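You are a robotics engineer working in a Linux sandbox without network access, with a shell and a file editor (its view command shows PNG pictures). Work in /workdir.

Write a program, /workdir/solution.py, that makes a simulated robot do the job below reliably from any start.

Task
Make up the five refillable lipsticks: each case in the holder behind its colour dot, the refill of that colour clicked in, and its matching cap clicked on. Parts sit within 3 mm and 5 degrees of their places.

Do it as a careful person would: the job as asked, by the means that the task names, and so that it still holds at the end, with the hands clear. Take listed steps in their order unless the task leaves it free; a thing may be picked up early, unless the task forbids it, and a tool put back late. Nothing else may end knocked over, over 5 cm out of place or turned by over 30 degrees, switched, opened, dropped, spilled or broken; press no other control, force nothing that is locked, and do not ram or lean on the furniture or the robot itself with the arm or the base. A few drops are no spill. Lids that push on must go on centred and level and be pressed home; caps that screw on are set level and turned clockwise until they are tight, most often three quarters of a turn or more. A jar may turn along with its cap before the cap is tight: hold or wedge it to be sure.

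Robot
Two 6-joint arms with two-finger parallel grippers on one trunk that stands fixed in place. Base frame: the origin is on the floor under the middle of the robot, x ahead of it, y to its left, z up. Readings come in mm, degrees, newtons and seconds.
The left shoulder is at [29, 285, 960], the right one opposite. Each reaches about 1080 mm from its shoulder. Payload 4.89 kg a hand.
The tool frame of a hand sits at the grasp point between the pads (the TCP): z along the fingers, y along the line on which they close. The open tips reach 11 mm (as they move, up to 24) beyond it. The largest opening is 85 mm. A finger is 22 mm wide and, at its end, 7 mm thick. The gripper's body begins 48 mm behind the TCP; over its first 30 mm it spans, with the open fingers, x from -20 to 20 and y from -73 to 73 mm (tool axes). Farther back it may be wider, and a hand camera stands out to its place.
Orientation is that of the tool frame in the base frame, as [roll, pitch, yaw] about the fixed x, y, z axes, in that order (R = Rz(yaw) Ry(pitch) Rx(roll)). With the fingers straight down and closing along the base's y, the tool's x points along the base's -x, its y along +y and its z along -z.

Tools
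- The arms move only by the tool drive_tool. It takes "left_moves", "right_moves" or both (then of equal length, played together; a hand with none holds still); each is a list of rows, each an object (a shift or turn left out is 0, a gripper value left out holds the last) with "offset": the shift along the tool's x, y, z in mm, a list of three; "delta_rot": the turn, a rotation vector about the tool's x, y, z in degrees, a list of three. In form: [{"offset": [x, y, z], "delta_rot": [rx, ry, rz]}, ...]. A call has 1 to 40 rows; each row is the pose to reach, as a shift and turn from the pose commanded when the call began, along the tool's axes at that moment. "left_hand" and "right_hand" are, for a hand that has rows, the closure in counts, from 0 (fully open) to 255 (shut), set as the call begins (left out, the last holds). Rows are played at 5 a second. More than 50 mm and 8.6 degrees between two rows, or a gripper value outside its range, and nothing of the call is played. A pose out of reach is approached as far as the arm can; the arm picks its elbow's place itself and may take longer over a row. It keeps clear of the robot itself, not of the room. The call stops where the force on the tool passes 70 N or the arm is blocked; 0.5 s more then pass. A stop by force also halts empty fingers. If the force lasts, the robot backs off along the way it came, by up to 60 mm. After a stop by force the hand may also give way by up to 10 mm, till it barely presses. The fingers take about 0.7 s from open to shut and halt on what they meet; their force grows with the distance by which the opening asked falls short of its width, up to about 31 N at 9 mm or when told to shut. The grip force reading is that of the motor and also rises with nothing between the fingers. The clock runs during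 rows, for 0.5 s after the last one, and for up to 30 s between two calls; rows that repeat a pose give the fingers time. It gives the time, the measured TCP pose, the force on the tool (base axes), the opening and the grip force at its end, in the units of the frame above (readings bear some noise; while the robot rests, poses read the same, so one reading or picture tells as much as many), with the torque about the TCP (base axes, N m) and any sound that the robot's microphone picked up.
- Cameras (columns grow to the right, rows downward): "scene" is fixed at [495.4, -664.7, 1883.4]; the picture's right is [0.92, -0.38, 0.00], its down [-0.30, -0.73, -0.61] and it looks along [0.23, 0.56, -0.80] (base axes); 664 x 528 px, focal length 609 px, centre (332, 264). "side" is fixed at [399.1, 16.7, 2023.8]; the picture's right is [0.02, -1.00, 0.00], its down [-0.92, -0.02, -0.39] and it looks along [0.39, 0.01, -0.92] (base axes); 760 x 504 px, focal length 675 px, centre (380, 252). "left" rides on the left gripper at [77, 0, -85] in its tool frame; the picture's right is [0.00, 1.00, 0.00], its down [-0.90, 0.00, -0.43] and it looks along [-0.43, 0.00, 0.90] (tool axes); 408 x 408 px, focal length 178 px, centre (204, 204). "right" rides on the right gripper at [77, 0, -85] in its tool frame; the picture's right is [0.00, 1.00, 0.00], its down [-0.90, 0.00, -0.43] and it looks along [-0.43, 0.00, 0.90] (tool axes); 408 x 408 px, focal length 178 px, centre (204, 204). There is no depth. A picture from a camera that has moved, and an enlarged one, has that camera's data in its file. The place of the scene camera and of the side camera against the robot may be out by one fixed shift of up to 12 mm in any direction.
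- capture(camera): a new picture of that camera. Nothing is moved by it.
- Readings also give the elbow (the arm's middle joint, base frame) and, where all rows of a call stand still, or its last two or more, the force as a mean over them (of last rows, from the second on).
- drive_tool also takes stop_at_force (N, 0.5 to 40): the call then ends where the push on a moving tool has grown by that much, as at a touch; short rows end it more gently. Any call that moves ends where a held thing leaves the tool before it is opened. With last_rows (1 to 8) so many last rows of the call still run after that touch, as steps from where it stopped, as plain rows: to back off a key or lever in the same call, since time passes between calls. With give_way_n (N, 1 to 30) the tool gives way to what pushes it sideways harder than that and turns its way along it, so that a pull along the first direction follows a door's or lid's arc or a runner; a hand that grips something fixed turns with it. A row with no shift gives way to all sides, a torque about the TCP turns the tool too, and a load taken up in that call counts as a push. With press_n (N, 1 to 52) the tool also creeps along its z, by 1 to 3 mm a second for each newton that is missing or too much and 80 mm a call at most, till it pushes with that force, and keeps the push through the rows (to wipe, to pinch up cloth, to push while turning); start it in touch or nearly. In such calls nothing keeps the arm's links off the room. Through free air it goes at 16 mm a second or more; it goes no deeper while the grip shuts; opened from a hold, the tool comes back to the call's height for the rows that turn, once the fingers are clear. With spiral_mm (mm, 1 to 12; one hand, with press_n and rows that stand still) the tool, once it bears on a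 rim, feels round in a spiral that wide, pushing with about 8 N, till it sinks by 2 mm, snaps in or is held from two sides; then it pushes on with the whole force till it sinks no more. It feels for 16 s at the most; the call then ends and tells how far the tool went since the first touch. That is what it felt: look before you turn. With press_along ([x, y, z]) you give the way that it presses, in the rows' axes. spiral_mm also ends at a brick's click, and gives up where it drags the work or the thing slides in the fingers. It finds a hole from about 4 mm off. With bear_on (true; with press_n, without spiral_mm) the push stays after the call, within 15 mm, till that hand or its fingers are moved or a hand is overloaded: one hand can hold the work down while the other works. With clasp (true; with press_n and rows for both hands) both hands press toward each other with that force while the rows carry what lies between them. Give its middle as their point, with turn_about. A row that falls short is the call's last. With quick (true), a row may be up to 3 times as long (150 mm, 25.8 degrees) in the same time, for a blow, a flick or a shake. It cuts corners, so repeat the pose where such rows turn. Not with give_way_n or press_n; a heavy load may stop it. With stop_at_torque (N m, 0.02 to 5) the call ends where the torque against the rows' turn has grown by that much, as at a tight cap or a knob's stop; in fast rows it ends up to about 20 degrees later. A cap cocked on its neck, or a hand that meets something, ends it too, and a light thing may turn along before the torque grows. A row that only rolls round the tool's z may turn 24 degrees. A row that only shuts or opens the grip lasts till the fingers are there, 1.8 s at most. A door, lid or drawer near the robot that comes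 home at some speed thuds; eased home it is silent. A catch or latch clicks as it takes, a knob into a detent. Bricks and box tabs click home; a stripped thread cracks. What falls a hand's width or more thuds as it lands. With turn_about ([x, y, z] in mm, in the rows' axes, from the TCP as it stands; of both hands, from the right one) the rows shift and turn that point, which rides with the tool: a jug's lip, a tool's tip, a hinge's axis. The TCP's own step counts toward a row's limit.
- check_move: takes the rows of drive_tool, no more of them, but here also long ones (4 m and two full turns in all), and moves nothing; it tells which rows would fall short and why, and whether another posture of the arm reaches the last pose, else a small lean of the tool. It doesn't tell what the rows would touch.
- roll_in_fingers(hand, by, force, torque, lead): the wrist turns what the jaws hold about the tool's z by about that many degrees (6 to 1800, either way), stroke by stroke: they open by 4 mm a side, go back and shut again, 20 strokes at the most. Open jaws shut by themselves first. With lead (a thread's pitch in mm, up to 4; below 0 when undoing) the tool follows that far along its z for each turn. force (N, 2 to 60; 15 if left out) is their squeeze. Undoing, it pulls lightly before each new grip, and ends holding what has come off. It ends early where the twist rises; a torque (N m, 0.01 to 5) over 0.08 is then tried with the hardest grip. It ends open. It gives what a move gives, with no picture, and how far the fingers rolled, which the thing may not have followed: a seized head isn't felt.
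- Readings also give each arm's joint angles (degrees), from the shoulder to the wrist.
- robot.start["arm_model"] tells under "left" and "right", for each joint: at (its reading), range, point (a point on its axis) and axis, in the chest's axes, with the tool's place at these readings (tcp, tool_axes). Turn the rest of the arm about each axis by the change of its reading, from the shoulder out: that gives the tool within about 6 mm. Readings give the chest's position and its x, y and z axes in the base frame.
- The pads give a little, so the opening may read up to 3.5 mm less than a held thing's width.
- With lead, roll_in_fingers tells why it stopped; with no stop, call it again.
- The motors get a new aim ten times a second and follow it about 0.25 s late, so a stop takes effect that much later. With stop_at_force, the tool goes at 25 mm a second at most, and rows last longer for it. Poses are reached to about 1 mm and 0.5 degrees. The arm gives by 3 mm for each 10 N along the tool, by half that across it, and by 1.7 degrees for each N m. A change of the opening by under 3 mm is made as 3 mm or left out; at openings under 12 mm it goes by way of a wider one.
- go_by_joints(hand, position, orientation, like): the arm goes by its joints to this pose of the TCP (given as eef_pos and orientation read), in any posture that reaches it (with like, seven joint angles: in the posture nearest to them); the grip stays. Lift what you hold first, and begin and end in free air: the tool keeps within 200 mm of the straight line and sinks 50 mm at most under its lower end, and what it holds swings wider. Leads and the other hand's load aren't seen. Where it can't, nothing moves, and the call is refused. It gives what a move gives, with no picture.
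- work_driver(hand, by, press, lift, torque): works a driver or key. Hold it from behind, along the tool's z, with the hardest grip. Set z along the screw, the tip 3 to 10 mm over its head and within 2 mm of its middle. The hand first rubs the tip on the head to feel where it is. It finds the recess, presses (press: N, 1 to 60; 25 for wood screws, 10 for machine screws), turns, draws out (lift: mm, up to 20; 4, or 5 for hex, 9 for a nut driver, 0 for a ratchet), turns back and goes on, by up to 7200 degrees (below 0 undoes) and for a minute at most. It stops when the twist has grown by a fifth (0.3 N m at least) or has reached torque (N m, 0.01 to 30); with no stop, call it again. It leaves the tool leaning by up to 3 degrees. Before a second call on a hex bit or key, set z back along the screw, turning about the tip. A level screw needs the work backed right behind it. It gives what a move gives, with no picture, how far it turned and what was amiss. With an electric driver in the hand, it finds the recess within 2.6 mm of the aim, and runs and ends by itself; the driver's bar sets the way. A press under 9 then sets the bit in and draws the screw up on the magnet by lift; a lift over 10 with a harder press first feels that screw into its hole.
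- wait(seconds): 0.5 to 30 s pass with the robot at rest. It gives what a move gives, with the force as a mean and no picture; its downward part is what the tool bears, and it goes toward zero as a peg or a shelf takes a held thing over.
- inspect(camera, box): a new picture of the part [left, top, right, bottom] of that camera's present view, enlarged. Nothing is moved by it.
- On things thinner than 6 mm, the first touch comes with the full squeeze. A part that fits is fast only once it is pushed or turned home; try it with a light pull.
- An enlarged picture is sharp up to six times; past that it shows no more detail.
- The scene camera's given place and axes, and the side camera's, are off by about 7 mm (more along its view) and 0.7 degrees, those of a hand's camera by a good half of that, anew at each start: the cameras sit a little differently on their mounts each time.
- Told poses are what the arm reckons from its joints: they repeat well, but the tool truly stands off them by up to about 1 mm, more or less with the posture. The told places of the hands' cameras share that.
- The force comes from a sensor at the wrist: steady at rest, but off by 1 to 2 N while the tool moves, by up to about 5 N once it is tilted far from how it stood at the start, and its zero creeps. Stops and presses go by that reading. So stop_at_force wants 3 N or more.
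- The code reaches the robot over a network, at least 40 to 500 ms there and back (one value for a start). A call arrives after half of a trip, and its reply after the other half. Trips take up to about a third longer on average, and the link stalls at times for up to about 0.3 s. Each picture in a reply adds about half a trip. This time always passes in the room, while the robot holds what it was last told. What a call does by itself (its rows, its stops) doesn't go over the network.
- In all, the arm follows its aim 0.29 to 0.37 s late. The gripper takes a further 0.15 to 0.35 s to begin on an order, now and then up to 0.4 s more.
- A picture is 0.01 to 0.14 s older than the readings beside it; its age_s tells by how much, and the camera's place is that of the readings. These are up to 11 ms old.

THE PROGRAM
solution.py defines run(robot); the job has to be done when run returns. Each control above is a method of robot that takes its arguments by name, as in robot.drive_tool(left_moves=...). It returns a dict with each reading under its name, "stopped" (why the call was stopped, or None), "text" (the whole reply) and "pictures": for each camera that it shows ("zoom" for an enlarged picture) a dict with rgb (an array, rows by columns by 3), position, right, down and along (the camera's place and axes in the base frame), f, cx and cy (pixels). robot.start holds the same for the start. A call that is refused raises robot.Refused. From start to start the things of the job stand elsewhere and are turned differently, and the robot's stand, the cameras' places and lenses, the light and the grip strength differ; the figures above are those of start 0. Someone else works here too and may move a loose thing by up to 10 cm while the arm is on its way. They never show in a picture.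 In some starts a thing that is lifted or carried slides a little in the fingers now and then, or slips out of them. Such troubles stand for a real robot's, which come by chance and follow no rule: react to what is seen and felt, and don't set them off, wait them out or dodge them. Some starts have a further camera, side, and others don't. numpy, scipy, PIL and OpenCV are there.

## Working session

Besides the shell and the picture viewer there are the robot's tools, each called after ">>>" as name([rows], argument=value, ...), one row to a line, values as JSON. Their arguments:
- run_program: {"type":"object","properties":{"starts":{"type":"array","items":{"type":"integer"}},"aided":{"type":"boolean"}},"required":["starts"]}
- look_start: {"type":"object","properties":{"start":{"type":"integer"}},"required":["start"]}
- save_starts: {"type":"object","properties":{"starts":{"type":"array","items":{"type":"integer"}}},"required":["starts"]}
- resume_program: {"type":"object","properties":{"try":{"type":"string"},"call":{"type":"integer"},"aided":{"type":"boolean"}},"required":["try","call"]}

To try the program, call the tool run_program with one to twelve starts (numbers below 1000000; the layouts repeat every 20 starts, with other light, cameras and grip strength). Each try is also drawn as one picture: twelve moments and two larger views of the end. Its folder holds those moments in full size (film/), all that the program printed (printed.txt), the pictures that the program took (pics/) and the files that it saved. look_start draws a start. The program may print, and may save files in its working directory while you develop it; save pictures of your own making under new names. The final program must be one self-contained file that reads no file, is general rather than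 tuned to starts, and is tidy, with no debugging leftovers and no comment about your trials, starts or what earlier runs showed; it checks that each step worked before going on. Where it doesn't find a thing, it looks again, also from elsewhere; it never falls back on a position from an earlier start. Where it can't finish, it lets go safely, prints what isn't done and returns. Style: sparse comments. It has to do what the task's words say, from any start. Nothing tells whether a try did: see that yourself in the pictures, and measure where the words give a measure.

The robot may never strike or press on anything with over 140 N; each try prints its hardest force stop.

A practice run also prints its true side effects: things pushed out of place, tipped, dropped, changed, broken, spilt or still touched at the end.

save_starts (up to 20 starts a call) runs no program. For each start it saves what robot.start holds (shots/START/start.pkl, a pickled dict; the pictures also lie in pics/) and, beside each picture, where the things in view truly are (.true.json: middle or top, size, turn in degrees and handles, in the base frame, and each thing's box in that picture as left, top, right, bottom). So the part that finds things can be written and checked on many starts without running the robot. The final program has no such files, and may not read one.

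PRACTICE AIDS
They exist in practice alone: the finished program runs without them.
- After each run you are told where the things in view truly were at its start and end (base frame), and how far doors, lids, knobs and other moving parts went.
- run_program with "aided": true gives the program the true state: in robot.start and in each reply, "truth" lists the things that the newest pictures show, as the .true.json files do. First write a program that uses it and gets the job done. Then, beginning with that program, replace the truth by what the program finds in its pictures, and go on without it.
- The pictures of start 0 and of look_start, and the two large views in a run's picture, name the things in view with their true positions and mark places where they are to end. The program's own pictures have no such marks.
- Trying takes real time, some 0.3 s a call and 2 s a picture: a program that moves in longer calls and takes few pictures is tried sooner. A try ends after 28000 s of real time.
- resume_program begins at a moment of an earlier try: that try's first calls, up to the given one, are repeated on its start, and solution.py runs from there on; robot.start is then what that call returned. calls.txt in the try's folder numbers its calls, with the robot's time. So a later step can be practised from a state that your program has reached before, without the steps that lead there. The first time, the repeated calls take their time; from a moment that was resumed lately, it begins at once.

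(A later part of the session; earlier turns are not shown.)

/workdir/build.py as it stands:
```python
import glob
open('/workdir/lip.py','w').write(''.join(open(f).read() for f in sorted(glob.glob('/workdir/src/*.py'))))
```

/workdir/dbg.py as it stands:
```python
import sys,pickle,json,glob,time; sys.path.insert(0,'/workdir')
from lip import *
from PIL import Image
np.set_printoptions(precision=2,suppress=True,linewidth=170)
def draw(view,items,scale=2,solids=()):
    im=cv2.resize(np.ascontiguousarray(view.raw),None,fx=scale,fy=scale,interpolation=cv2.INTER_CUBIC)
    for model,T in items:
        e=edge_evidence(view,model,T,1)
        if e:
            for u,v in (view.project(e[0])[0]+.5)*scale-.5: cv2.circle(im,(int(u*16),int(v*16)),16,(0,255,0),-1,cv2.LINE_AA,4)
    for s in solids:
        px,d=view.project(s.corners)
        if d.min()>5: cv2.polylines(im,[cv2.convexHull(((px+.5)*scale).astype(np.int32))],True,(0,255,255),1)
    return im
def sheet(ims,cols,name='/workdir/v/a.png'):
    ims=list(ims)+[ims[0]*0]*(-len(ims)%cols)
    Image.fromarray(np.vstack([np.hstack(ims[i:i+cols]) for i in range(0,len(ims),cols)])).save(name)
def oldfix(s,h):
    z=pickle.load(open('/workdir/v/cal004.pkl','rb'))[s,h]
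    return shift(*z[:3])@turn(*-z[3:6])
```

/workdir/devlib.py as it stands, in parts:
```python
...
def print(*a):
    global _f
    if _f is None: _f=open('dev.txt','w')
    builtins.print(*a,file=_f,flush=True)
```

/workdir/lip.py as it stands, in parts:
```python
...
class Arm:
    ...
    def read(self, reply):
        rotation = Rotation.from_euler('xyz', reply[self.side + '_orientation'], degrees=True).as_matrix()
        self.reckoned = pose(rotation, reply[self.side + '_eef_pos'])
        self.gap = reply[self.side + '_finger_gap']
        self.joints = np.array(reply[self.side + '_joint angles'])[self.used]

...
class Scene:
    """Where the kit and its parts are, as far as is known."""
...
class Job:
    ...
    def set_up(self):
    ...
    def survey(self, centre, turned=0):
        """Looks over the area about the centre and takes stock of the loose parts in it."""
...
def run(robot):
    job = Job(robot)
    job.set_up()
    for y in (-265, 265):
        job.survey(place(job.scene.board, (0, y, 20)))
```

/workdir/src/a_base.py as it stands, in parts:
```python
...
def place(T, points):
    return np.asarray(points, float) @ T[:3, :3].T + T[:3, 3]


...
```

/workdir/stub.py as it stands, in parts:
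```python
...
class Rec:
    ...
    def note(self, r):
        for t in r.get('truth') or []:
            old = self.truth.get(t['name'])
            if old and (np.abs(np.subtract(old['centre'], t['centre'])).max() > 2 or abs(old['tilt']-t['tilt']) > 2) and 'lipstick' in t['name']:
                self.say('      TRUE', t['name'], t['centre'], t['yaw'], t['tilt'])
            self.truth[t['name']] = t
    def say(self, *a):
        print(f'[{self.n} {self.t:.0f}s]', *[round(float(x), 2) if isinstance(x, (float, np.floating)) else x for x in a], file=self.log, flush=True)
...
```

```bash
cd /workdir && python3 - <<'E'
s=open('stub.py').read()
s=s.replace("""            if old and (np.abs(np.subtract(old['centre'], t['centre'])).max() > 2 or abs(old['tilt']-t['tilt']) > 2) and 'lipstick' in t['name']:
                self.say('      TRUE', t['name'], t['centre'], t['yaw'], t['tilt'])""","""            if old and 'lipstick' in t['name'] and 'centre' in t and (np.abs(np.subtract(old['centre'], t['centre'])).max() > 2 or abs(old.get('tilt',0)-t.get('tilt',0)) > 2):
                self.say('      TRUE', t['name'], t['centre'], t.get('yaw'), t.get('tilt'))""")
open('stub.py','w').write(s)
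E
cp stub.py solution.py; python3 build.py; ls shots/10 shots/10/pics; python3 -c "
import json
d=json.load(open('/workdir/shots/10/pics/000_scene.true.json'))
for t in (d if isinstance(d,list) else d.get('things',d)): print(t)
" | head -40; ls runs
```

```text
shots/10:
pics
start.pkl

shots/10/pics:
000_left.json
000_left.png
000_left.true.json
000_right.json
000_right.png
000_right.true.json
000_scene.json
000_scene.png
000_scene.true.json
000_side.json
000_side.png
000_side.true.json
{'name': 'red lipstick case', 'centre': [837.0, 151.0, 786.0], 'size': [23.0, 23.0, 34.0], 'yaw': 12.0, 'tilt': 0, 'foot_top_z': [769.0, 803.0], 'box': [302, 221, 315, 239]}
{'name': 'pink lipstick case', 'centre': [817.0, 49.0, 786.0], 'size': [23.0, 23.0, 34.0], 'yaw': -95.0, 'tilt': 0, 'foot_top_z': [769.0, 803.0], 'box': [309, 255, 322, 274]}
{'name': 'orange lipstick case', 'centre': [817.0, 265.0, 786.0], 'size': [23.0, 23.0, 34.0], 'yaw': -88.0, 'tilt': 0, 'foot_top_z': [769.0, 803.0], 'box': [279, 191, 292, 209]}
{'name': 'purple lipstick case', 'centre': [817.0, 103.0, 786.0], 'size': [23.0, 23.0, 34.0], 'yaw': -81.0, 'tilt': 0, 'foot_top_z': [769.0, 803.0], 'box': [300, 238, 314, 257]}
{'name': 'brown lipstick case', 'centre': [817.0, 211.0, 786.0], 'size': [23.0, 23.0, 34.0], 'yaw': -74.0, 'tilt': 0, 'foot_top_z': [769.0, 803.0], 'box': [285, 206, 299, 224]}
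{'name': 'red lipstick refill', 'centre': [835.0, -423.0, 801.0], 'size': [16.0, 16.0, 65.0], 'yaw': -90.0, 'tilt': 0, 'foot_top_z': [769.0, 834.0], 'box': [413, 449, 424, 466]}
{'name': 'pink lipstick refill', 'centre': [879.0, -279.0, 801.0], 'size': [16.0, 16.0, 65.0], 'yaw': -90.0, 'tilt': 0, 'foot_top_z': [769.0, 834.0], 'box': [400, 368, 410, 385]}
{'name': 'orange lipstick refill', 'centre': [879.0, -471.0, 801.0], 'size': [16.0, 16.0, 65.0], 'yaw': -90.0, 'tilt': 0, 'foot_top_z': [769.0, 834.0], 'box': [448, 467, 461, 482]}
{'name': 'purple lipstick refill', 'centre': [879.0, -375.0, 801.0], 'size': [16.0, 16.0, 65.0], 'yaw': -90.0, 'tilt': 0, 'foot_top_z': [769.0, 834.0], 'box': [423, 415, 434, 431]}
{'name': 'brown lipstick refill', 'centre': [835.0, -327.0, 801.0], 'size': [16.0, 16.0, 65.0], 'yaw': -90.0, 'tilt': 0, 'foot_top_z': [769.0, 834.0], 'box': [390, 399, 400, 416]}
{'name': 'red lipstick cap', 'centre': [897.0, 49.0, 794.0], 'size': [23.0, 23.0, 51.0], 'yaw': -80.0, 'tilt': 0, 'foot_top_z': [769.0, 820.0], 'box': [341, 240, 355, 263]}
{'name': 'pink lipstick cap', 'centre': [902.0, 224.0, 780.0], 'size': [23.0, 23.0, 51.0], 'yaw': -168.0, 'tilt': 90, 'foot_top_z': [769.0, 792.0], 'box': [313, 193, 333, 214]}
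{'name': 'orange lipstick cap', 'centre': [912.0, 106.0, 780.0], 'size': [23.0, 23.0, 51.0], 'yaw': -162.0, 'tilt': 90, 'foot_top_z': [769.0, 792.0], 'box': [333, 228, 356, 244]}
{'name': 'purple lipstick cap', 'centre': [897.0, 265.0, 794.0], 'size': [23.0, 23.0, 51.0], 'yaw': -98.0, 'tilt': 0, 'foot_top_z': [769.0, 820.0], 'box': [310, 178, 321, 200]}
{'name': 'brown lipstick cap', 'centre': [897.0, 157.0, 794.0], 'size': [23.0, 23.0, 51.0], 'yaw': -104.0, 'tilt': 0, 'foot_top_z': [769.0, 820.0], 'box': [325, 208, 336, 229]}
{'name': 'side hook', 'centre': [1024.0, 125.0, 815.0], 'size': [17.0, 16.0, 32.0], 'yaw': 108.0, 'tilt': 91, 'foot_top_z': [803.0, 826.0], 'box': [378, 201, 393, 213]}
002_start0
003_start0
004_start0
004_start1
004_start8
005_start1
006_start1
007_start1
008_start1
009_start0
010_start10
```

>>> run_program(starts=[10], aided=true)

```text
start 10: the program ran to its end; ended at 93 s after 47 calls; force stops 0; side effects: none; picture: runs/011_start10/film.png
truly, at the start (base frame, mm): red lipstick case middle [837.0, 151.0, 786.0], turned 12.0 degrees; pink lipstick case middle [817.0, 49.0, 786.0], turned -95.0 degrees; orange lipstick case middle [817.0, 265.0, 786.0], turned -88.0 degrees; purple lipstick case middle [817.0, 103.0, 786.0], turned -81.0 degrees; brown lipstick case middle [817.0, 211.0, 786.0], turned -74.0 degrees; red lipstick refill middle [835.0, -423.0, 801.0], turned -90.0 degrees; pink lipstick refill middle [879.0, -279.0, 801.0], turned -90.0 degrees; orange lipstick refill middle [879.0, -471.0, 801.0], turned -90.0 degrees; purple lipstick refill middle [879.0, -375.0, 801.0], turned -90.0 degrees; brown lipstick refill middle [835.0, -327.0, 801.0], turned -90.0 degrees; red lipstick cap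 middle [897.0, 49.0, 794.0], turned -80.0 degrees; pink lipstick cap middle [902.0, 224.0, 780.0], turned -168.0 degrees; orange lipstick cap middle [912.0, 106.0, 780.0], turned -162.0 degrees; purple lipstick cap middle [897.0, 265.0, 794.0], turned -98.0 degrees; brown lipstick cap middle [897.0, 157.0, 794.0], turned -104.0 degrees; side hook middle [1024.0, 125.0, 815.0], turned 108.0 degrees
truly, at the end (base frame, mm): red lipstick case middle [837.0, 151.0, 786.0], turned 12.0 degrees; pink lipstick case middle [817.0, 49.0, 786.0], turned -95.0 degrees; orange lipstick case middle [817.0, 265.0, 786.0], turned -88.0 degrees; purple lipstick case middle [817.0, 103.0, 786.0], turned -81.0 degrees; brown lipstick case middle [817.0, 211.0, 786.0], turned -74.0 degrees; red lipstick refill middle [835.0, -423.0, 801.0], turned -90.0 degrees; pink lipstick refill middle [879.0, -279.0, 801.0], turned -90.0 degrees; orange lipstick refill middle [879.0, -471.0, 801.0], turned -90.0 degrees; purple lipstick refill middle [879.0, -375.0, 801.0], turned -90.0 degrees; brown lipstick refill middle [835.0, -327.0, 801.0], turned -90.0 degrees; red lipstick cap middle [897.0, 49.0, 794.0], turned -80.0 degrees; pink lipstick cap middle [902.0, 224.0, 780.0], turned -168.0 degrees; orange lipstick cap middle [912.0, 106.0, 780.0], turned -162.0 degrees; purple lipstick cap middle [897.0, 265.0, 794.0], turned -98.0 degrees; brown lipstick cap middle [897.0, 157.0, 794.0], turned -104.0 degrees; side hook middle [1024.0, 125.0, 815.0], turned 108.0 degrees
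```

```bash
cd /workdir && cat runs/011_start10/dev.txt; ls runs/011_start10 runs/011_start10/pics; cat runs/011_start10/calls.txt | cut -c1-150 | head -60
```

```text
[18 34s] calibrate right [  -1.05   -0.88    0.71    0.15    0.01    0.32  856.39 -110.9   794.5     0.03] 0.1 7
[33 63s] calibrate left [   1.16    0.09   -8.6    -0.36   -0.12   -0.37  856.35 -109.54  795.5     0.25] 0.11 7
[40 77s] detect refill [926.07 159.62 775.53] 90.0 536.14 1.0 0.48
[40 77s] detect cap [ 832.3  -451.14  796.91] 89.97 354.87 0.76 0.18
[40 77s] detect cap [ 869.35 -494.7   797.04] 89.99 331.61 0.72 0.19
[40 77s] detect refill [ 835.84 -423.52  800.12] 0.01 310.7 0.95 0.7
[40 77s] detect cap [ 873.85 -498.48  796.94] 89.99 310.16 0.72 0.18
[40 77s] detect refill [ 879.74 -471.62  800.19] 0.0 275.4 0.95 0.67
[40 77s] detect refill [ 879.77 -279.46  800.14] 0.0 232.99 0.91 0.67
[40 77s] detect refill [ 880.11 -375.61  800.11] 0.02 197.69 0.72 0.61
[40 77s] detect cap [ 828.84 -303.74  797.09] 89.98 178.22 0.69 0.17
[40 77s] detect refill [ 835.73 -327.63  800.14] 0.02 137.92 0.65 0.6
[47 93s] detect cap [952.49  95.26 778.93] 89.99 1011.53 0.91 0.42
[47 93s] detect cap [897.45  48.34 793.  ] 0.08 672.43 0.9 0.66
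[47 93s] detect cap [896.4  263.99 792.98] 0.07 656.82 0.82 0.63
[47 93s] detect case [816.72 263.69 784.81] 0.07 549.16 0.81 0.65
[47 93s] detect cap [897.29 156.02 792.8 ] 0.05 486.45 0.77 0.66
[47 93s] detect case [837.41 149.82 784.7 ] 0.04 368.69 0.82 0.69
[47 93s] detect case [817.69  47.74 784.75] 0.06 363.69 0.85 0.6
[47 93s] detect cap [939.68 239.46 779.08] 90.01 262.25 0.92 0.42
[47 93s] detect cap [ 856.01 -145.65  820.03] 0.01 122.22 0.98 0.41
[47 93s] detect case [817.47 101.83 784.71] 0.04 103.89 0.64 0.69
[47 93s] detect case [817.47 101.83 784.71] 0.04 101.48 0.47 0.7
[47 93s] END real 169.06 cpu 12.85
runs/011_start10:
calls.txt
dev.txt
film
film.png
pics
printed.txt
rec.pkl
solution.py

runs/011_start10/pics:
000_left.json
000_left.png
000_right.json
000_right.png
000_scene.json
000_scene.png
000_side.json
000_side.png
006_zoom.json
006_zoom.png
008_zoom.json
008_zoom.png
010_zoom.json
010_zoom.png
013_zoom.json
013_zoom.png
016_zoom.json
016_zoom.png
018_zoom.json
018_zoom.png
021_zoom.json
021_zoom.png
023_zoom.json
023_zoom.png
027_zoom.json
027_zoom.png
030_zoom.json
030_zoom.png
032_zoom.json
032_zoom.png
035_zoom.json
035_zoom.png
037_zoom.json
037_zoom.png
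040_zoom.json
040_zoom.png
042_zoom.json
042_zoom.png
046_zoom.json
046_zoom.png
049_zoom.json
049_zoom.png
051_zoom.json
051_zoom.png
055_zoom.json
055_zoom.png
058_zoom.json
058_zoom.png
060_zoom.json
060_zoom.png
1 5.1 s drive_tool
2 7.0 s drive_tool
3 10.1 s drive_tool
4 10.4 s inspect
5 12.4 s drive_tool
6 12.7 s inspect
7 15.1 s drive_tool
8 15.3 s inspect
9 18.4 s drive_tool
10 18.6 s inspect
11 21.8 s drive_tool
12 22.1 s inspect
13 24.5 s drive_tool
14 24.8 s inspect
15 30.0 s drive_tool
16 30.3 s inspect
17 33.5 s drive_tool
18 33.7 s inspect
19 37.7 s drive_tool
20 41.8 s drive_tool
21 42.1 s inspect
22 44.5 s drive_tool
23 44.7 s inspect
24 47.7 s drive_tool
25 48.0 s inspect
26 51.2 s drive_tool
27 51.5 s inspect
28 53.9 s drive_tool
29 54.2 s inspect
30 59.4 s drive_tool
31 59.7 s inspect
32 62.9 s drive_tool
33 63.2 s inspect
34 67.6 s drive_tool
35 70.3 s drive_tool
36 70.6 s inspect
37 73.5 s drive_tool
38 73.8 s inspect
39 76.6 s drive_tool
40 76.9 s inspect
41 83.0 s drive_tool
42 86.3 s drive_tool
43 86.6 s inspect
44 89.5 s drive_tool
45 89.8 s inspect
46 92.7 s drive_tool
47 93.0 s inspect
```

View /workdir/runs/011_start10/film.png

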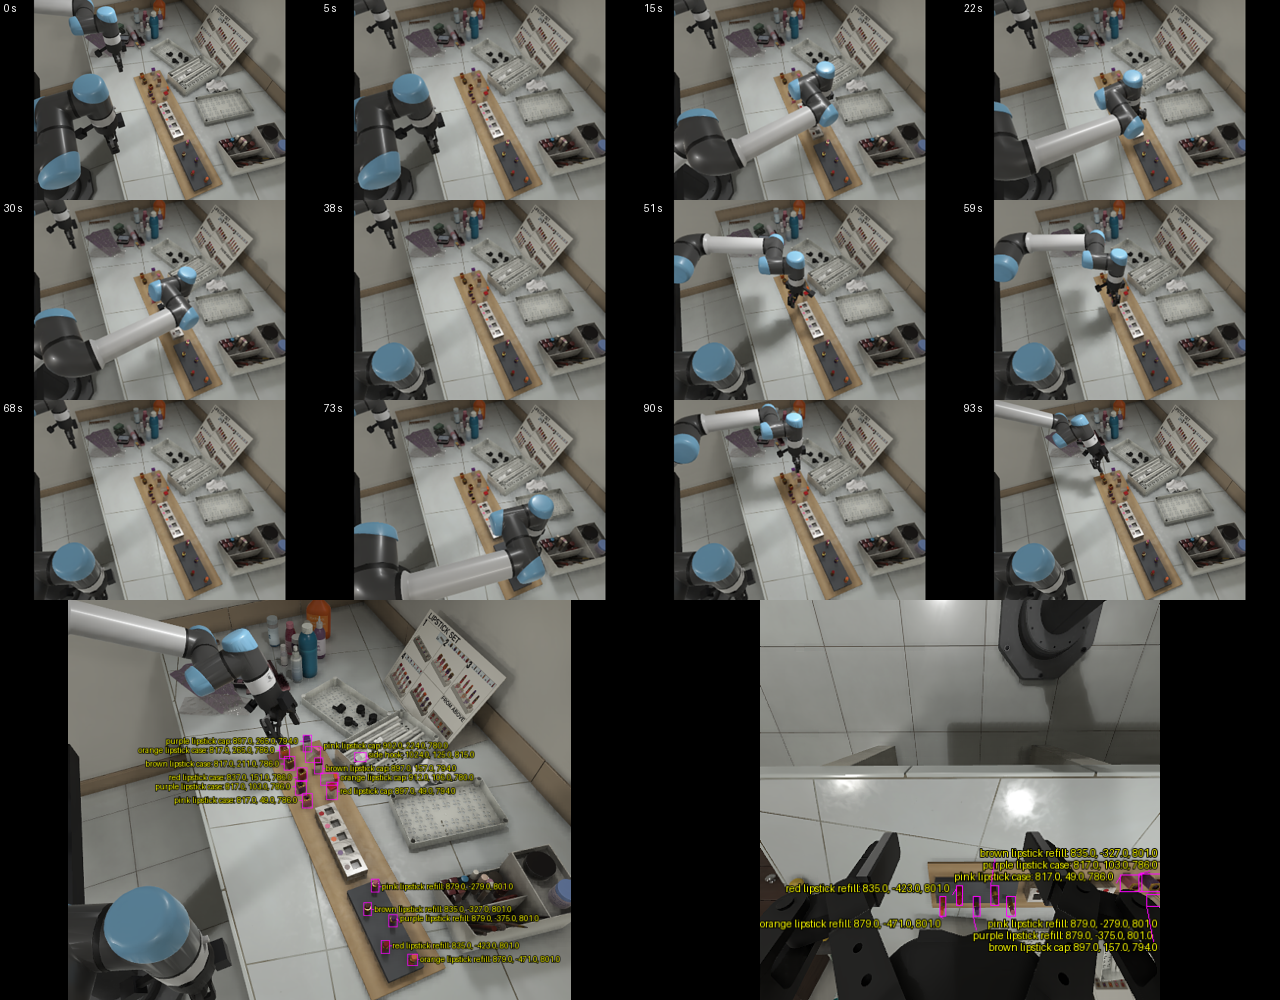

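```bash
cd /workdir && cat > replay.py <<'E'
import sys, pickle, glob
sys.path.insert(0,'/workdir')
import lip
from dbg import *
def load(run):
    f=open(f'/workdir/runs/{run}/rec.pkl','rb'); out=[]
    while True:
        try: out.append(pickle.load(f))
        except EOFError: return out
class End(Exception): pass
class Replay:
    class Refused(Exception): pass
    def __init__(self, run):
        self.rec=load(run); self.start=self.rec[0][2]; self.n=0
    def __getattr__(self,name):
        def call(**kw):
            self.n+=1
            if self.n>=len(self.rec): raise End()
            nm,k,r=self.rec[self.n]
            assert nm==name,(self.n,nm,name)
            return r
        return call
def truth_of(start):
    out={}
    for f in glob.glob(f'/workdir/shots/{start%20}/pics/*.true.json'):
        for t in json.load(open(f)):
            if 'lipstick' in t['name']: out[t['name']]=t
    return out
E
python3 - <<'E'
from replay import *
R=Replay('011_start10')
got=[]
lip.trace=lambda *a: got.append(a)
lip.run(R)
vs=[v for a in got if a[0]=='views' for v in a[1]]
print(len(vs))
sheet([cv2.resize(v.raw,None,fx=1.3,fy=1.3) for v in vs],3)
E
```

```text
6
```

View /workdir/v/a.png

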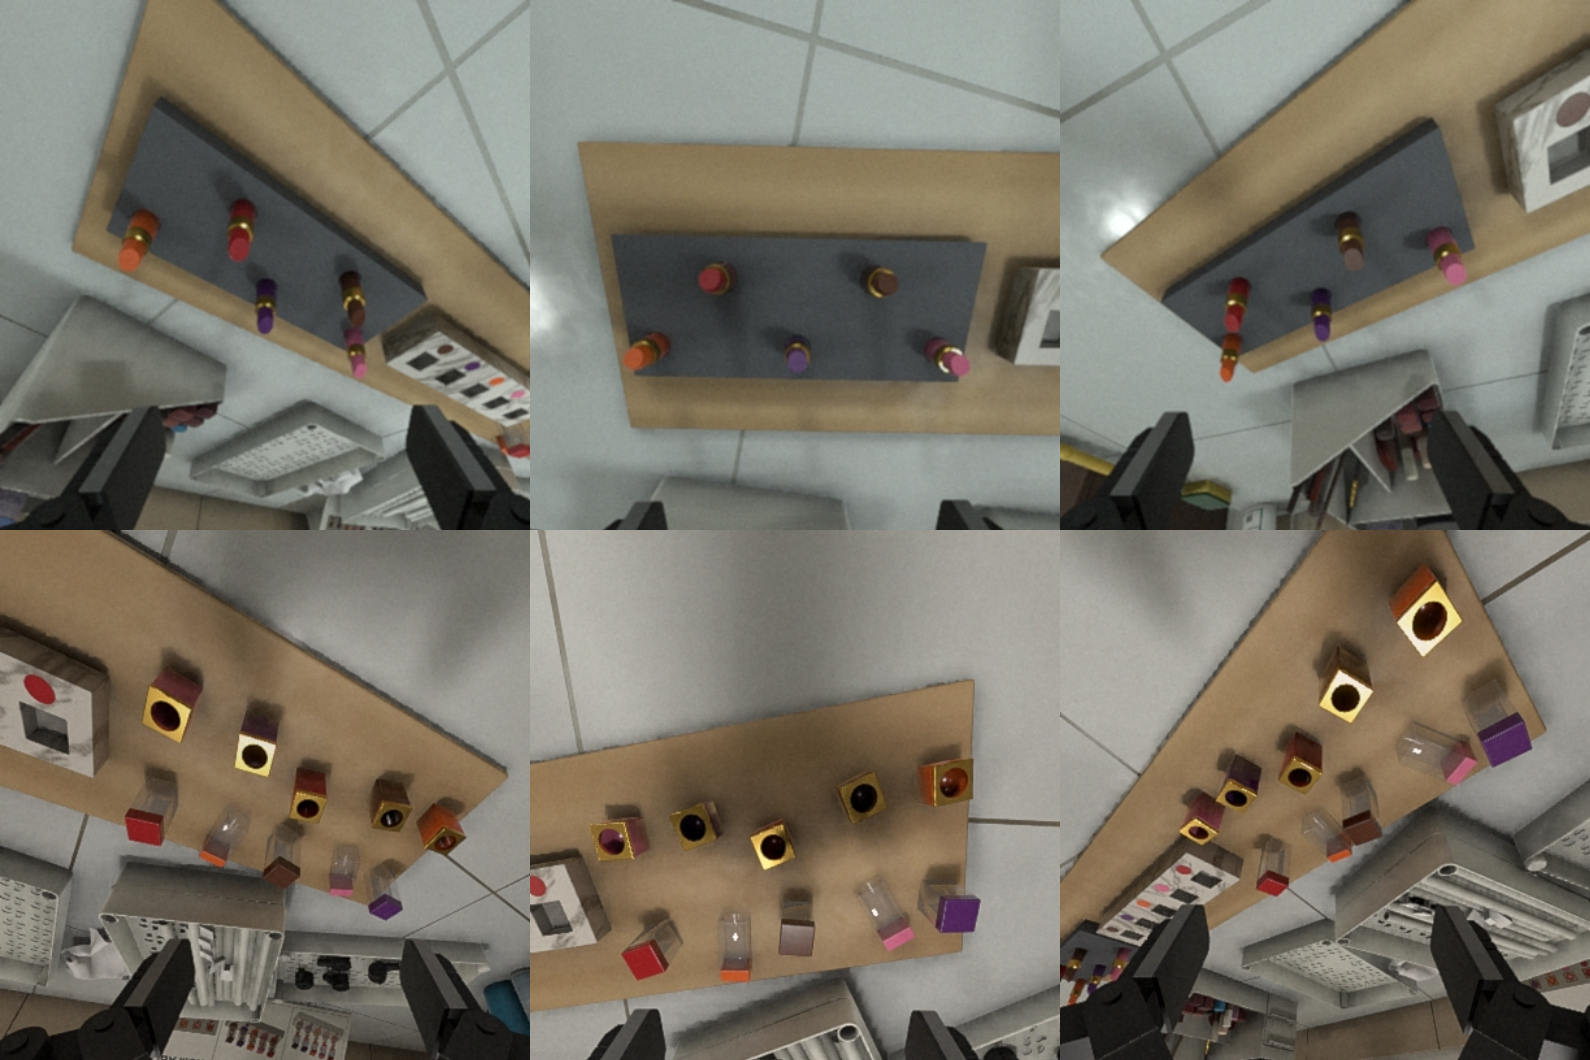

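>>> run_program(starts=[120,123,126,129,134,135,137,139])

```text
start 120: the program ran to its end; ended at 84 s after 47 calls; force stops 0; side effects: none; picture: runs/012_start120/film.png
truly, at the start (base frame, mm): red lipstick case middle [767.0, 207.0, 786.0], turned -102.0 degrees; pink lipstick case middle [767.0, 99.0, 786.0], turned -95.0 degrees; orange lipstick case middle [767.0, 315.0, 786.0], turned -88.0 degrees; purple lipstick case middle [776.0, 146.0, 786.0], turned 11.0 degrees; brown lipstick case middle [767.0, 261.0, 786.0], turned -74.0 degrees; red lipstick refill middle [785.0, -373.0, 801.0], turned -90.0 degrees; pink lipstick refill middle [829.0, -229.0, 801.0], turned -90.0 degrees; orange lipstick refill middle [829.0, -421.0, 801.0], turned -90.0 degrees; purple lipstick refill middle [829.0, -325.0, 801.0], turned -90.0 degrees; brown lipstick refill middle [785.0, -277.0, 801.0], turned -90.0 degrees; red lipstick cap middle [847.0, 99.0, 794.0], turned -80.0 degrees; pink lipstick cap middle [847.0, 261.0, 794.0], turned -86.0 degrees; orange lipstick cap middle [847.0, 153.0, 794.0], turned -92.0 degrees; purple lipstick cap middle [851.0, 300.0, 780.0], turned -138.0 degrees; brown lipstick cap middle [847.0, 207.0, 794.0], turned -104.0 degrees; lipstick kit board middle [807.0, -60.0, 773.0], turned -90.0 degrees
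truly, at the end (base frame, mm): red lipstick case middle [767.0, 207.0, 786.0], turned -102.0 degrees; pink lipstick case middle [767.0, 99.0, 786.0], turned -95.0 degrees; orange lipstick case middle [767.0, 315.0, 786.0], turned -88.0 degrees; purple lipstick case middle [776.0, 146.0, 786.0], turned 11.0 degrees; brown lipstick case middle [767.0, 261.0, 786.0], turned -74.0 degrees; red lipstick refill middle [785.0, -373.0, 801.0], turned -90.0 degrees; pink lipstick refill middle [829.0, -229.0, 801.0], turned -90.0 degrees; orange lipstick refill middle [829.0, -421.0, 801.0], turned -90.0 degrees; purple lipstick refill middle [829.0, -325.0, 801.0], turned -90.0 degrees; brown lipstick refill middle [785.0, -277.0, 801.0], turned -90.0 degrees; red lipstick cap middle [847.0, 99.0, 794.0], turned -80.0 degrees; pink lipstick cap middle [847.0, 261.0, 794.0], turned -86.0 degrees; orange lipstick cap middle [847.0, 153.0, 794.0], turned -92.0 degrees; purple lipstick cap middle [851.0, 300.0, 780.0], turned -138.0 degrees; brown lipstick cap middle [847.0, 207.0, 794.0], turned -104.0 degrees; side hook middle [974.0, 175.0, 815.0], turned 108.0 degrees

start 123: the program ran to its end; ended at 94 s after 47 calls; force stops 0; side effects: none; picture: runs/012_start123/film.png
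truly, at the start (base frame, mm): red lipstick case middle [767.0, 207.0, 786.0], turned -102.0 degrees; pink lipstick case middle [764.0, 86.0, 786.0], turned 6.0 degrees; orange lipstick case middle [767.0, 315.0, 786.0], turned -88.0 degrees; purple lipstick case middle [753.0, 168.0, 786.0], turned 86.0 degrees; brown lipstick case middle [767.0, 261.0, 786.0], turned -74.0 degrees; red lipstick refill middle [785.0, -373.0, 801.0], turned -90.0 degrees; pink lipstick refill middle [829.0, -229.0, 801.0], turned -90.0 degrees; orange lipstick refill middle [829.0, -421.0, 801.0], turned -90.0 degrees; purple lipstick refill middle [829.0, -325.0, 801.0], turned -90.0 degrees; brown lipstick refill middle [785.0, -277.0, 801.0], turned -90.0 degrees; red lipstick cap middle [847.0, 99.0, 794.0], turned -80.0 degrees; pink lipstick cap middle [847.0, 261.0, 794.0], turned -86.0 degrees; orange lipstick cap middle [847.0, 153.0, 794.0], turned -92.0 degrees; purple lipstick cap middle [833.0, 320.0, 780.0], turned 150.0 degrees; brown lipstick cap middle [847.0, 207.0, 794.0], turned -104.0 degrees; side hook middle [974.0, 175.0, 815.0], turned 108.0 degrees
truly, at the end (base frame, mm): red lipstick case middle [767.0, 207.0, 786.0], turned -102.0 degrees; pink lipstick case middle [764.0, 86.0, 786.0], turned 6.0 degrees; orange lipstick case middle [767.0, 315.0, 786.0], turned -88.0 degrees; purple lipstick case middle [753.0, 168.0, 786.0], turned 86.0 degrees; brown lipstick case middle [767.0, 261.0, 786.0], turned -74.0 degrees; red lipstick refill middle [785.0, -373.0, 801.0], turned -90.0 degrees; pink lipstick refill middle [829.0, -229.0, 801.0], turned -90.0 degrees; orange lipstick refill middle [829.0, -421.0, 801.0], turned -90.0 degrees; purple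 lipstick refill middle [829.0, -325.0, 801.0], turned -90.0 degrees; brown lipstick refill middle [785.0, -277.0, 801.0], turned -90.0 degrees; red lipstick cap middle [847.0, 99.0, 794.0], turned -80.0 degrees; pink lipstick cap middle [847.0, 261.0, 794.0], turned -86.0 degrees; orange lipstick cap middle [847.0, 153.0, 794.0], turned -92.0 degrees; purple lipstick cap middle [833.0, 320.0, 780.0], turned 150.0 degrees; brown lipstick cap middle [847.0, 207.0, 794.0], turned -104.0 degrees; side hook middle [974.0, 175.0, 815.0], turned 108.0 degrees

start 126: the program ran to its end; ended at 94 s after 46 calls; force stops 0; side effects: none; picture: runs/012_start126/film.png
truly, at the start (base frame, mm): red lipstick case middle [767.0, 357.0, 786.0], turned -102.0 degrees; pink lipstick case middle [767.0, 249.0, 786.0], turned -95.0 degrees; orange lipstick case middle [767.0, 465.0, 786.0], turned -88.0 degrees; purple lipstick case middle [767.0, 303.0, 786.0], turned -81.0 degrees; brown lipstick case middle [767.0, 411.0, 786.0], turned -74.0 degrees; red lipstick refill middle [785.0, -223.0, 801.0], turned -90.0 degrees; pink lipstick refill middle [829.0, -79.0, 801.0], turned -90.0 degrees; orange lipstick refill middle [829.0, -271.0, 801.0], turned -90.0 degrees; purple lipstick refill middle [829.0, -175.0, 801.0], turned -90.0 degrees; brown lipstick refill middle [785.0, -127.0, 801.0], turned -90.0 degrees; red lipstick cap middle [847.0, 249.0, 794.0], turned -80.0 degrees; pink lipstick cap middle [847.0, 411.0, 794.0], turned -86.0 degrees; orange lipstick cap middle [847.0, 303.0, 794.0], turned -92.0 degrees; purple lipstick cap middle [828.0, 452.0, 780.0], turned -168.0 degrees; brown lipstick cap middle [847.0, 357.0, 794.0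], turned -104.0 degrees; lipstick kit board middle [807.0, 90.0, 773.0], turned -90.0 degrees
truly, at the end (base frame, mm): red lipstick case middle [767.0, 357.0, 786.0], turned -102.0 degrees; pink lipstick case middle [767.0, 249.0, 786.0], turned -95.0 degrees; orange lipstick case middle [767.0, 465.0, 786.0], turned -88.0 degrees; purple lipstick case middle [767.0, 303.0, 786.0], turned -81.0 degrees; brown lipstick case middle [767.0, 411.0, 786.0], turned -74.0 degrees; red lipstick refill middle [785.0, -223.0, 801.0], turned -90.0 degrees; pink lipstick refill middle [829.0, -79.0, 801.0], turned -90.0 degrees; orange lipstick refill middle [829.0, -271.0, 801.0], turned -90.0 degrees; purple lipstick refill middle [829.0, -175.0, 801.0], turned -90.0 degrees; brown lipstick refill middle [785.0, -127.0, 801.0], turned -90.0 degrees; red lipstick cap middle [847.0, 249.0, 794.0], turned -80.0 degrees; pink lipstick cap middle [847.0, 411.0, 794.0], turned -86.0 degrees; orange lipstick cap middle [847.0, 303.0, 794.0], turned -92.0 degrees; purple lipstick cap middle [828.0, 452.0, 780.0], turned -168.0 degrees; brown lipstick cap middle [847.0, 357.0, 794.0], turned -104.0 degrees; side hook middle [974.0, 325.0, 815.0], turned 108.0 degrees

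start 129: the program ran to its end; ended at 91 s after 47 calls; force stops 0; side effects: none; picture: runs/012_start129/film.png
truly, at the start (base frame, mm): red lipstick case middle [808.0, 208.0, 786.0], turned -48.0 degrees; pink lipstick case middle [817.0, 99.0, 786.0], turned -95.0 degrees; orange lipstick case middle [817.0, 315.0, 786.0], turned -88.0 degrees; purple lipstick case middle [817.0, 153.0, 786.0], turned -81.0 degrees; brown lipstick case middle [817.0, 261.0, 786.0], turned -74.0 degrees; red lipstick refill middle [835.0, -373.0, 801.0], turned -90.0 degrees; pink lipstick refill middle [879.0, -229.0, 801.0], turned -90.0 degrees; orange lipstick refill middle [879.0, -421.0, 801.0], turned -90.0 degrees; purple lipstick refill middle [879.0, -325.0, 801.0], turned -90.0 degrees; brown lipstick refill middle [835.0, -277.0, 801.0], turned -90.0 degrees; red lipstick cap middle [897.0, 99.0, 794.0], turned -80.0 degrees; pink lipstick cap middle [888.0, 254.0, 780.0], turned -140.0 degrees; orange lipstick cap middle [897.0, 153.0, 794.0], turned -92.0 degrees; purple lipstick cap middle [902.0, 326.0, 780.0], turned 106.0 degrees; brown lipstick cap middle [897.0, 207.0, 794.0], turned -104.0 degrees
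truly, at the end (base frame, mm): red lipstick case middle [808.0, 208.0, 786.0], turned -48.0 degrees; pink lipstick case middle [817.0, 99.0, 786.0], turned -95.0 degrees; orange lipstick case middle [817.0, 315.0, 786.0], turned -88.0 degrees; purple lipstick case middle [817.0, 153.0, 786.0], turned -81.0 degrees; brown lipstick case middle [817.0, 261.0, 786.0], turned -74.0 degrees; red lipstick refill middle [835.0, -373.0, 801.0], turned -90.0 degrees; pink lipstick refill middle [879.0, -229.0, 801.0], turned -90.0 degrees; orange lipstick refill middle [879.0, -421.0, 801.0], turned -90.0 degrees; purple lipstick refill middle [879.0, -325.0, 801.0], turned -90.0 degrees; brown lipstick refill middle [835.0, -277.0, 801.0], turned -90.0 degrees; red lipstick cap middle [897.0, 99.0, 794.0], turned -80.0 degrees; pink lipstick cap middle [888.0, 254.0, 780.0], turned -140.0 degrees; orange lipstick cap middle [897.0, 153.0, 794.0], turned -92.0 degrees; purple lipstick cap middle [902.0, 326.0, 780.0], turned 106.0 degrees; brown lipstick cap middle [897.0, 207.0, 794.0], turned -104.0 degrees; side hook middle [1024.0, 175.0, 815.0], turned 108.0 degrees

start 134: the program ran to its end; ended at 89 s after 47 calls; force stops 0; side effects: none; picture: runs/012_start134/film.png
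truly, at the start (base frame, mm): red lipstick case middle [817.0, 157.0, 786.0], turned -102.0 degrees; pink lipstick case middle [817.0, 49.0, 786.0], turned -95.0 degrees; orange lipstick case middle [817.0, 265.0, 786.0], turned -88.0 degrees; purple lipstick case middle [817.0, 103.0, 786.0], turned -81.0 degrees; brown lipstick case middle [817.0, 211.0, 786.0], turned -74.0 degrees; red lipstick refill middle [835.0, -423.0, 801.0], turned -90.0 degrees; pink lipstick refill middle [879.0, -279.0, 801.0], turned -90.0 degrees; orange lipstick refill middle [879.0, -471.0, 801.0], turned -90.0 degrees; purple lipstick refill middle [879.0, -375.0, 801.0], turned -90.0 degrees; brown lipstick refill middle [835.0, -327.0, 801.0], turned -90.0 degrees; red lipstick cap middle [897.0, 49.0, 794.0], turned -80.0 degrees; pink lipstick cap middle [894.0, 220.0, 780.0], turned -169.0 degrees; orange lipstick cap middle [897.0, 103.0, 794.0], turned -92.0 degrees; purple lipstick cap middle [897.0, 265.0, 794.0], turned -98.0 degrees; brown lipstick cap middle [897.0, 157.0, 794.0], turned -104.0 degrees
truly, at the end (base frame, mm): red lipstick case middle [817.0, 157.0, 786.0], turned -102.0 degrees; pink lipstick case middle [817.0, 49.0, 786.0], turned -95.0 degrees; orange lipstick case middle [817.0, 265.0, 786.0], turned -88.0 degrees; purple lipstick case middle [817.0, 103.0, 786.0], turned -81.0 degrees; brown lipstick case middle [817.0, 211.0, 786.0], turned -74.0 degrees; red lipstick refill middle [835.0, -423.0, 801.0], turned -90.0 degrees; pink lipstick refill middle [879.0, -279.0, 801.0], turned -90.0 degrees; orange lipstick refill middle [879.0, -471.0, 801.0], turned -90.0 degrees; purple lipstick refill middle [879.0, -375.0, 801.0], turned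 -90.0 degrees; brown lipstick refill middle [835.0, -327.0, 801.0], turned -90.0 degrees; red lipstick cap middle [897.0, 49.0, 794.0], turned -80.0 degrees; pink lipstick cap middle [894.0, 220.0, 780.0], turned -169.0 degrees; orange lipstick cap middle [897.0, 103.0, 794.0], turned -92.0 degrees; purple lipstick cap middle [897.0, 265.0, 794.0], turned -98.0 degrees; brown lipstick cap middle [897.0, 157.0, 794.0], turned -104.0 degrees; side hook middle [1024.0, 125.0, 815.0], turned 108.0 degrees

start 135: the program ran to its end; ended at 83 s after 47 calls; force stops 0; side effects: none; picture: runs/012_start135/film.png
truly, at the start (base frame, mm): red lipstick case middle [767.0, 257.0, 786.0], turned -102.0 degrees; pink lipstick case middle [767.0, 149.0, 786.0], turned -95.0 degrees; orange lipstick case middle [767.0, 365.0, 786.0], turned -88.0 degrees; purple lipstick case middle [767.0, 203.0, 786.0], turned -81.0 degrees; brown lipstick case middle [767.0, 311.0, 786.0], turned -74.0 degrees; red lipstick refill middle [785.0, -323.0, 801.0], turned -90.0 degrees; pink lipstick refill middle [829.0, -179.0, 801.0], turned -90.0 degrees; orange lipstick refill middle [829.0, -371.0, 801.0], turned -90.0 degrees; purple lipstick refill middle [829.0, -275.0, 801.0], turned -90.0 degrees; brown lipstick refill middle [785.0, -227.0, 801.0], turned -90.0 degrees; red lipstick cap middle [831.0, 151.0, 780.0], turned -169.0 degrees; pink lipstick cap middle [847.0, 311.0, 794.0], turned -86.0 degrees; orange lipstick cap middle [831.0, 202.0, 780.0], turned -145.0 degrees; purple lipstick cap middle [831.0, 349.0, 780.0], turned -138.0 degrees; brown lipstick cap middle [847.0, 257.0, 794.0], turned -104.0 degrees; side hook middle [974.0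, 225.0, 815.0], turned 108.0 degrees
truly, at the end (base frame, mm): red lipstick case middle [767.0, 257.0, 786.0], turned -102.0 degrees; pink lipstick case middle [767.0, 149.0, 786.0], turned -95.0 degrees; orange lipstick case middle [767.0, 365.0, 786.0], turned -88.0 degrees; purple lipstick case middle [767.0, 203.0, 786.0], turned -81.0 degrees; brown lipstick case middle [767.0, 311.0, 786.0], turned -74.0 degrees; red lipstick refill middle [785.0, -323.0, 801.0], turned -90.0 degrees; pink lipstick refill middle [829.0, -179.0, 801.0], turned -90.0 degrees; orange lipstick refill middle [829.0, -371.0, 801.0], turned -90.0 degrees; purple lipstick refill middle [829.0, -275.0, 801.0], turned -90.0 degrees; brown lipstick refill middle [785.0, -227.0, 801.0], turned -90.0 degrees; red lipstick cap middle [831.0, 151.0, 780.0], turned -169.0 degrees; pink lipstick cap middle [847.0, 311.0, 794.0], turned -86.0 degrees; orange lipstick cap middle [831.0, 202.0, 780.0], turned -145.0 degrees; purple lipstick cap middle [831.0, 349.0, 780.0], turned -138.0 degrees; brown lipstick cap middle [847.0, 257.0, 794.0], turned -104.0 degrees; side hook middle [974.0, 225.0, 815.0], turned 108.0 degrees

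start 137: the program ran to its end; ended at 87 s after 46 calls; force stops 0; side effects: none; picture: runs/012_start137/film.png
truly, at the start (base frame, mm): red lipstick case middle [817.0, 357.0, 786.0], turned -102.0 degrees; pink lipstick case middle [817.0, 249.0, 786.0], turned -95.0 degrees; orange lipstick case middle [817.0, 465.0, 786.0], turned -88.0 degrees; purple lipstick case middle [831.0, 306.0, 786.0], turned 104.0 degrees; brown lipstick case middle [817.0, 411.0, 786.0], turned -74.0 degrees; red lipstick refill middle [835.0, -223.0, 801.0], turned -90.0 degrees; pink lipstick refill middle [879.0, -79.0, 801.0], turned -90.0 degrees; orange lipstick refill middle [879.0, -271.0, 801.0], turned -90.0 degrees; purple lipstick refill middle [879.0, -175.0, 801.0], turned -90.0 degrees; brown lipstick refill middle [835.0, -127.0, 801.0], turned -90.0 degrees; red lipstick cap middle [897.0, 249.0, 794.0], turned -80.0 degrees; pink lipstick cap middle [897.0, 411.0, 794.0], turned -86.0 degrees; orange lipstick cap middle [897.0, 303.0, 794.0], turned -92.0 degrees; purple lipstick cap middle [897.0, 465.0, 794.0], turned -98.0 degrees; brown lipstick cap middle [901.0, 369.0, 780.0], turned -149.0 degrees
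truly, at the end (base frame, mm): red lipstick case middle [817.0, 357.0, 786.0], turned -102.0 degrees; pink lipstick case middle [817.0, 249.0, 786.0], turned -95.0 degrees; orange lipstick case middle [817.0, 465.0, 786.0], turned -88.0 degrees; purple lipstick case middle [831.0, 306.0, 786.0], turned 104.0 degrees; brown lipstick case middle [817.0, 411.0, 786.0], turned -74.0 degrees; red lipstick refill middle [835.0, -223.0, 801.0], turned -90.0 degrees; pink lipstick refill middle [879.0, -79.0, 801.0], turned -90.0 degrees; orange lipstick refill middle [879.0, -271.0, 801.0], turned -90.0 degrees; purple lipstick refill middle [879.0, -175.0, 801.0], turned -90.0 degrees; brown lipstick refill middle [835.0, -127.0, 801.0], turned -90.0 degrees; red lipstick cap middle [897.0, 249.0, 794.0], turned -80.0 degrees; pink lipstick cap middle [897.0, 411.0, 794.0], turned -86.0 degrees; orange lipstick cap middle [897.0, 303.0, 794.0], turned -92.0 degrees; purple lipstick cap middle [897.0, 465.0, 794.0], turned -98.0 degrees; brown lipstick cap middle [901.0, 369.0, 780.0], turned -149.0 degrees; side hook middle [1024.0, 325.0, 815.0], turned 108.0 degrees

start 139: the program ran to its end; ended at 79 s after 46 calls; force stops 0; side effects: none; picture: runs/012_start139/film.png
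truly, at the start (base frame, mm): red lipstick case middle [667.0, 357.0, 786.0], turned -102.0 degrees; pink lipstick case middle [664.0, 260.0, 786.0], turned 103.0 degrees; orange lipstick case middle [667.0, 465.0, 786.0], turned -88.0 degrees; purple lipstick case middle [667.0, 303.0, 786.0], turned -81.0 degrees; brown lipstick case middle [658.0, 409.0, 786.0], turned 125.0 degrees; red lipstick refill middle [685.0, -223.0, 801.0], turned -90.0 degrees; pink lipstick refill middle [729.0, -79.0, 801.0], turned -90.0 degrees; orange lipstick refill middle [729.0, -271.0, 801.0], turned -90.0 degrees; purple lipstick refill middle [729.0, -175.0, 801.0], turned -90.0 degrees; brown lipstick refill middle [685.0, -127.0, 801.0], turned -90.0 degrees; red lipstick cap middle [747.0, 249.0, 794.0], turned -80.0 degrees; pink lipstick cap middle [737.0, 403.0, 780.0], turned -156.0 degrees; orange lipstick cap middle [747.0, 303.0, 794.0], turned -92.0 degrees; purple lipstick cap middle [728.0, 481.0, 780.0], turned 67.0 degrees; brown lipstick cap middle [747.0, 357.0, 794.0], turned -104.0 degrees; lipstick kit board middle [707.0, 90.0, 773.0], turned -90.0 degrees
truly, at the end (base frame, mm): red lipstick case middle [667.0, 357.0, 786.0], turned -102.0 degrees; pink lipstick case middle [664.0, 260.0, 786.0], turned 103.0 degrees; orange lipstick case middle [667.0, 465.0, 786.0], turned -88.0 degrees; purple lipstick case middle [667.0, 303.0, 786.0], turned -81.0 degrees; brown lipstick case middle [658.0, 409.0, 786.0], turned 125.0 degrees; red lipstick refill middle [685.0, -223.0, 801.0], turned -90.0 degrees; pink lipstick refill middle [729.0, -79.0, 801.0], turned -90.0 degrees; orange lipstick refill middle [729.0, -271.0, 801.0], turned -90.0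 degrees; purple lipstick refill middle [729.0, -175.0, 801.0], turned -90.0 degrees; brown lipstick refill middle [685.0, -127.0, 801.0], turned -90.0 degrees; red lipstick cap middle [747.0, 249.0, 794.0], turned -80.0 degrees; pink lipstick cap middle [737.0, 403.0, 780.0], turned -156.0 degrees; orange lipstick cap middle [747.0, 303.0, 794.0], turned -92.0 degrees; purple lipstick cap middle [728.0, 481.0, 780.0], turned 67.0 degrees; brown lipstick cap middle [747.0, 357.0, 794.0], turned -104.0 degrees; side hook middle [874.0, 325.0, 815.0], turned 108.0 degrees
```

```bash
cd /workdir; for r in runs/012*; do echo $r; grep -v detect $r/dev.txt; done; python3 - <<'E'
from replay import *
import os
data={}
for run in ['011_start10']+sorted(os.path.basename(p) for p in glob.glob('runs/012*')):
    R=Replay(run); got=[]
    lip.trace=lambda *a: got.append(a)
    job=lip.Job(R); job.set_up()
    lip.Scene.detect=lambda s,v: None
    for y in (-265,265): job.survey(place(job.scene.board,(0,y,20)))
    vs=[a[1] for a in got if a[0]=='views']
    st=int(run.split('start')[1])
    data[st]=dict(holder=job.scene.holder,dots=[a[1] for a in got if a[0]=='dots'][0],
        views=[[dict(raw=v.raw,camera=v.camera,f=v.f,centre=v.centre,fingers=v.fingers,cast=np.median((v.raw/np.maximum(v.rgb,1)).reshape(-1,3),0),tool=v.tool) for v in g] for g in vs],casts=[a.cast for a in job.arms])
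    print(st,list(job.scene.pockets),[a.cast for a in job.arms])
pickle.dump(data,open('v/surveys.pkl','wb'))
sheet([v['raw'] for st in list(data)[1:5] for v in data[st]['views'][1]+data[st]['views'][0][:1]],4)
E
```

```text
runs/012_start120
[18 31s] calibrate right [  0.95  -2.36  -1.87   0.54   0.07   0.16 806.04 -61.34 794.52   0.09] 0.12 7
[33 57s] calibrate left [ -0.44   4.65   4.63  -0.03  -0.26   0.44 806.25 -59.74 796.59   0.1 ] 0.1 7
[47 84s] END real 158.64 cpu 13.87
runs/012_start123
[18 34s] calibrate right [ -4.11   0.27   3.11   0.1   -0.06   0.27 804.76 -59.8  794.48  -0.04] 0.11 7
[33 63s] calibrate left [ -1.13  -2.75   8.04  -0.19  -0.24   0.07 804.99 -60.76 795.89  -0.02] 0.12 7
[47 93s] END real 172.09 cpu 14.85
runs/012_start126
[18 35s] calibrate left [ -0.15  -0.4   -0.62   0.02   0.16   0.17 806.03  89.22 795.88   0.23] 0.08 7
[33 66s] calibrate right [ -5.68  -1.05   1.75  -0.11   0.17   0.03 804.98  89.14 795.75   0.04] 0.14 7
[46 94s] END real 166.79 cpu 15.59
runs/012_start129
[18 33s] calibrate right [ -2.03   1.08   0.44  -0.03  -0.07   0.56 856.57 -61.33 795.56   0.01] 0.09 7
[33 62s] calibrate left [  1.08  -1.73   0.12   0.16   0.05  -0.01 856.79 -59.7  796.02   0.18] 0.08 7
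[47 91s] END real 169.43 cpu 15.67
runs/012_start134
[18 32s] calibrate right [   0.22    1.91   -4.32    0.05    0.25   -0.45  855.04 -109.52  795.18    0.1 ] 0.09 7
[33 60s] calibrate left [   3.06   -1.08    1.47   -0.     -0.      0.19  855.5  -111.02  796.45   -0.09] 0.08 7
[47 88s] END real 161.54 cpu 14.24
runs/012_start135
[18 30s] calibrate right [ -1.93   0.73  -3.79  -0.1   -0.33   0.19 805.01 -10.62 794.75  -0.02] 0.12 7
[33 56s] calibrate left [ -0.81   0.5    5.58   0.06  -0.08  -0.07 806.1  -10.66 796.24   0.11] 0.1 7
[47 83s] END real 158.13 cpu 15.94
runs/012_start137
[18 32s] calibrate left [  2.46  -1.53  10.93   0.09   0.08  -0.42 855.16  89.17 797.4   -0.08] 0.15 7
[33 61s] calibrate right [  0.34  -1.12  -4.61   0.14  -0.07   0.03 854.97  90.43 794.87  -0.15] 0.09 7
[46 86s] END real 161.83 cpu 13.75
runs/012_start139
[18 30s] calibrate left [ -1.24   1.24  -4.63  -0.31  -0.02   0.18 705.94  89.53 796.74  -0.08] 0.1 7
[33 55s] calibrate right [ -1.94  -1.73  -6.54   0.08   0.21   0.13 705.59  89.44 794.29   0.15] 0.13 7
[46 78s] END real 154.05 cpu 16.04
10 ['red', 'pink', 'orange', 'purple', 'brown'] [array([1.01, 1.  , 0.96]), array([0.94, 1.  , 0.98])]
120 ['red', 'pink', 'orange', 'purple', 'brown'] [array([0.97, 1.  , 1.  ]), array([1.01, 1.  , 0.96])]
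123 ['red', 'pink', 'orange', 'purple', 'brown'] [array([0.97, 1.  , 1.03]), array([0.98, 1.  , 0.98])]
126 ['red', 'pink', 'orange', 'purple', 'brown'] [array([0.99, 1.  , 0.99]), array([1.  , 1.  , 0.98])]
129 ['red', 'pink', 'orange', 'purple', 'brown'] [array([1.  , 1.  , 0.99]), array([0.98, 1.  , 1.03])]
134 ['red', 'pink', 'orange', 'purple', 'brown'] [array([1.02, 1.  , 0.97]), array([1.01, 1.  , 0.97])]
135 ['red', 'pink', 'orange', 'purple', 'brown'] [array([0.98, 1.  , 0.95]), array([0.96, 1.  , 0.97])]
137 ['red', 'pink', 'orange', 'purple', 'brown'] [array([1.05, 1.  , 0.98]), array([0.98, 1.  , 1.02])]
139 ['red', 'pink', 'orange', 'purple', 'brown'] [array([0.96, 1.  , 0.99]), array([0.96, 1.  , 1.02])]
```

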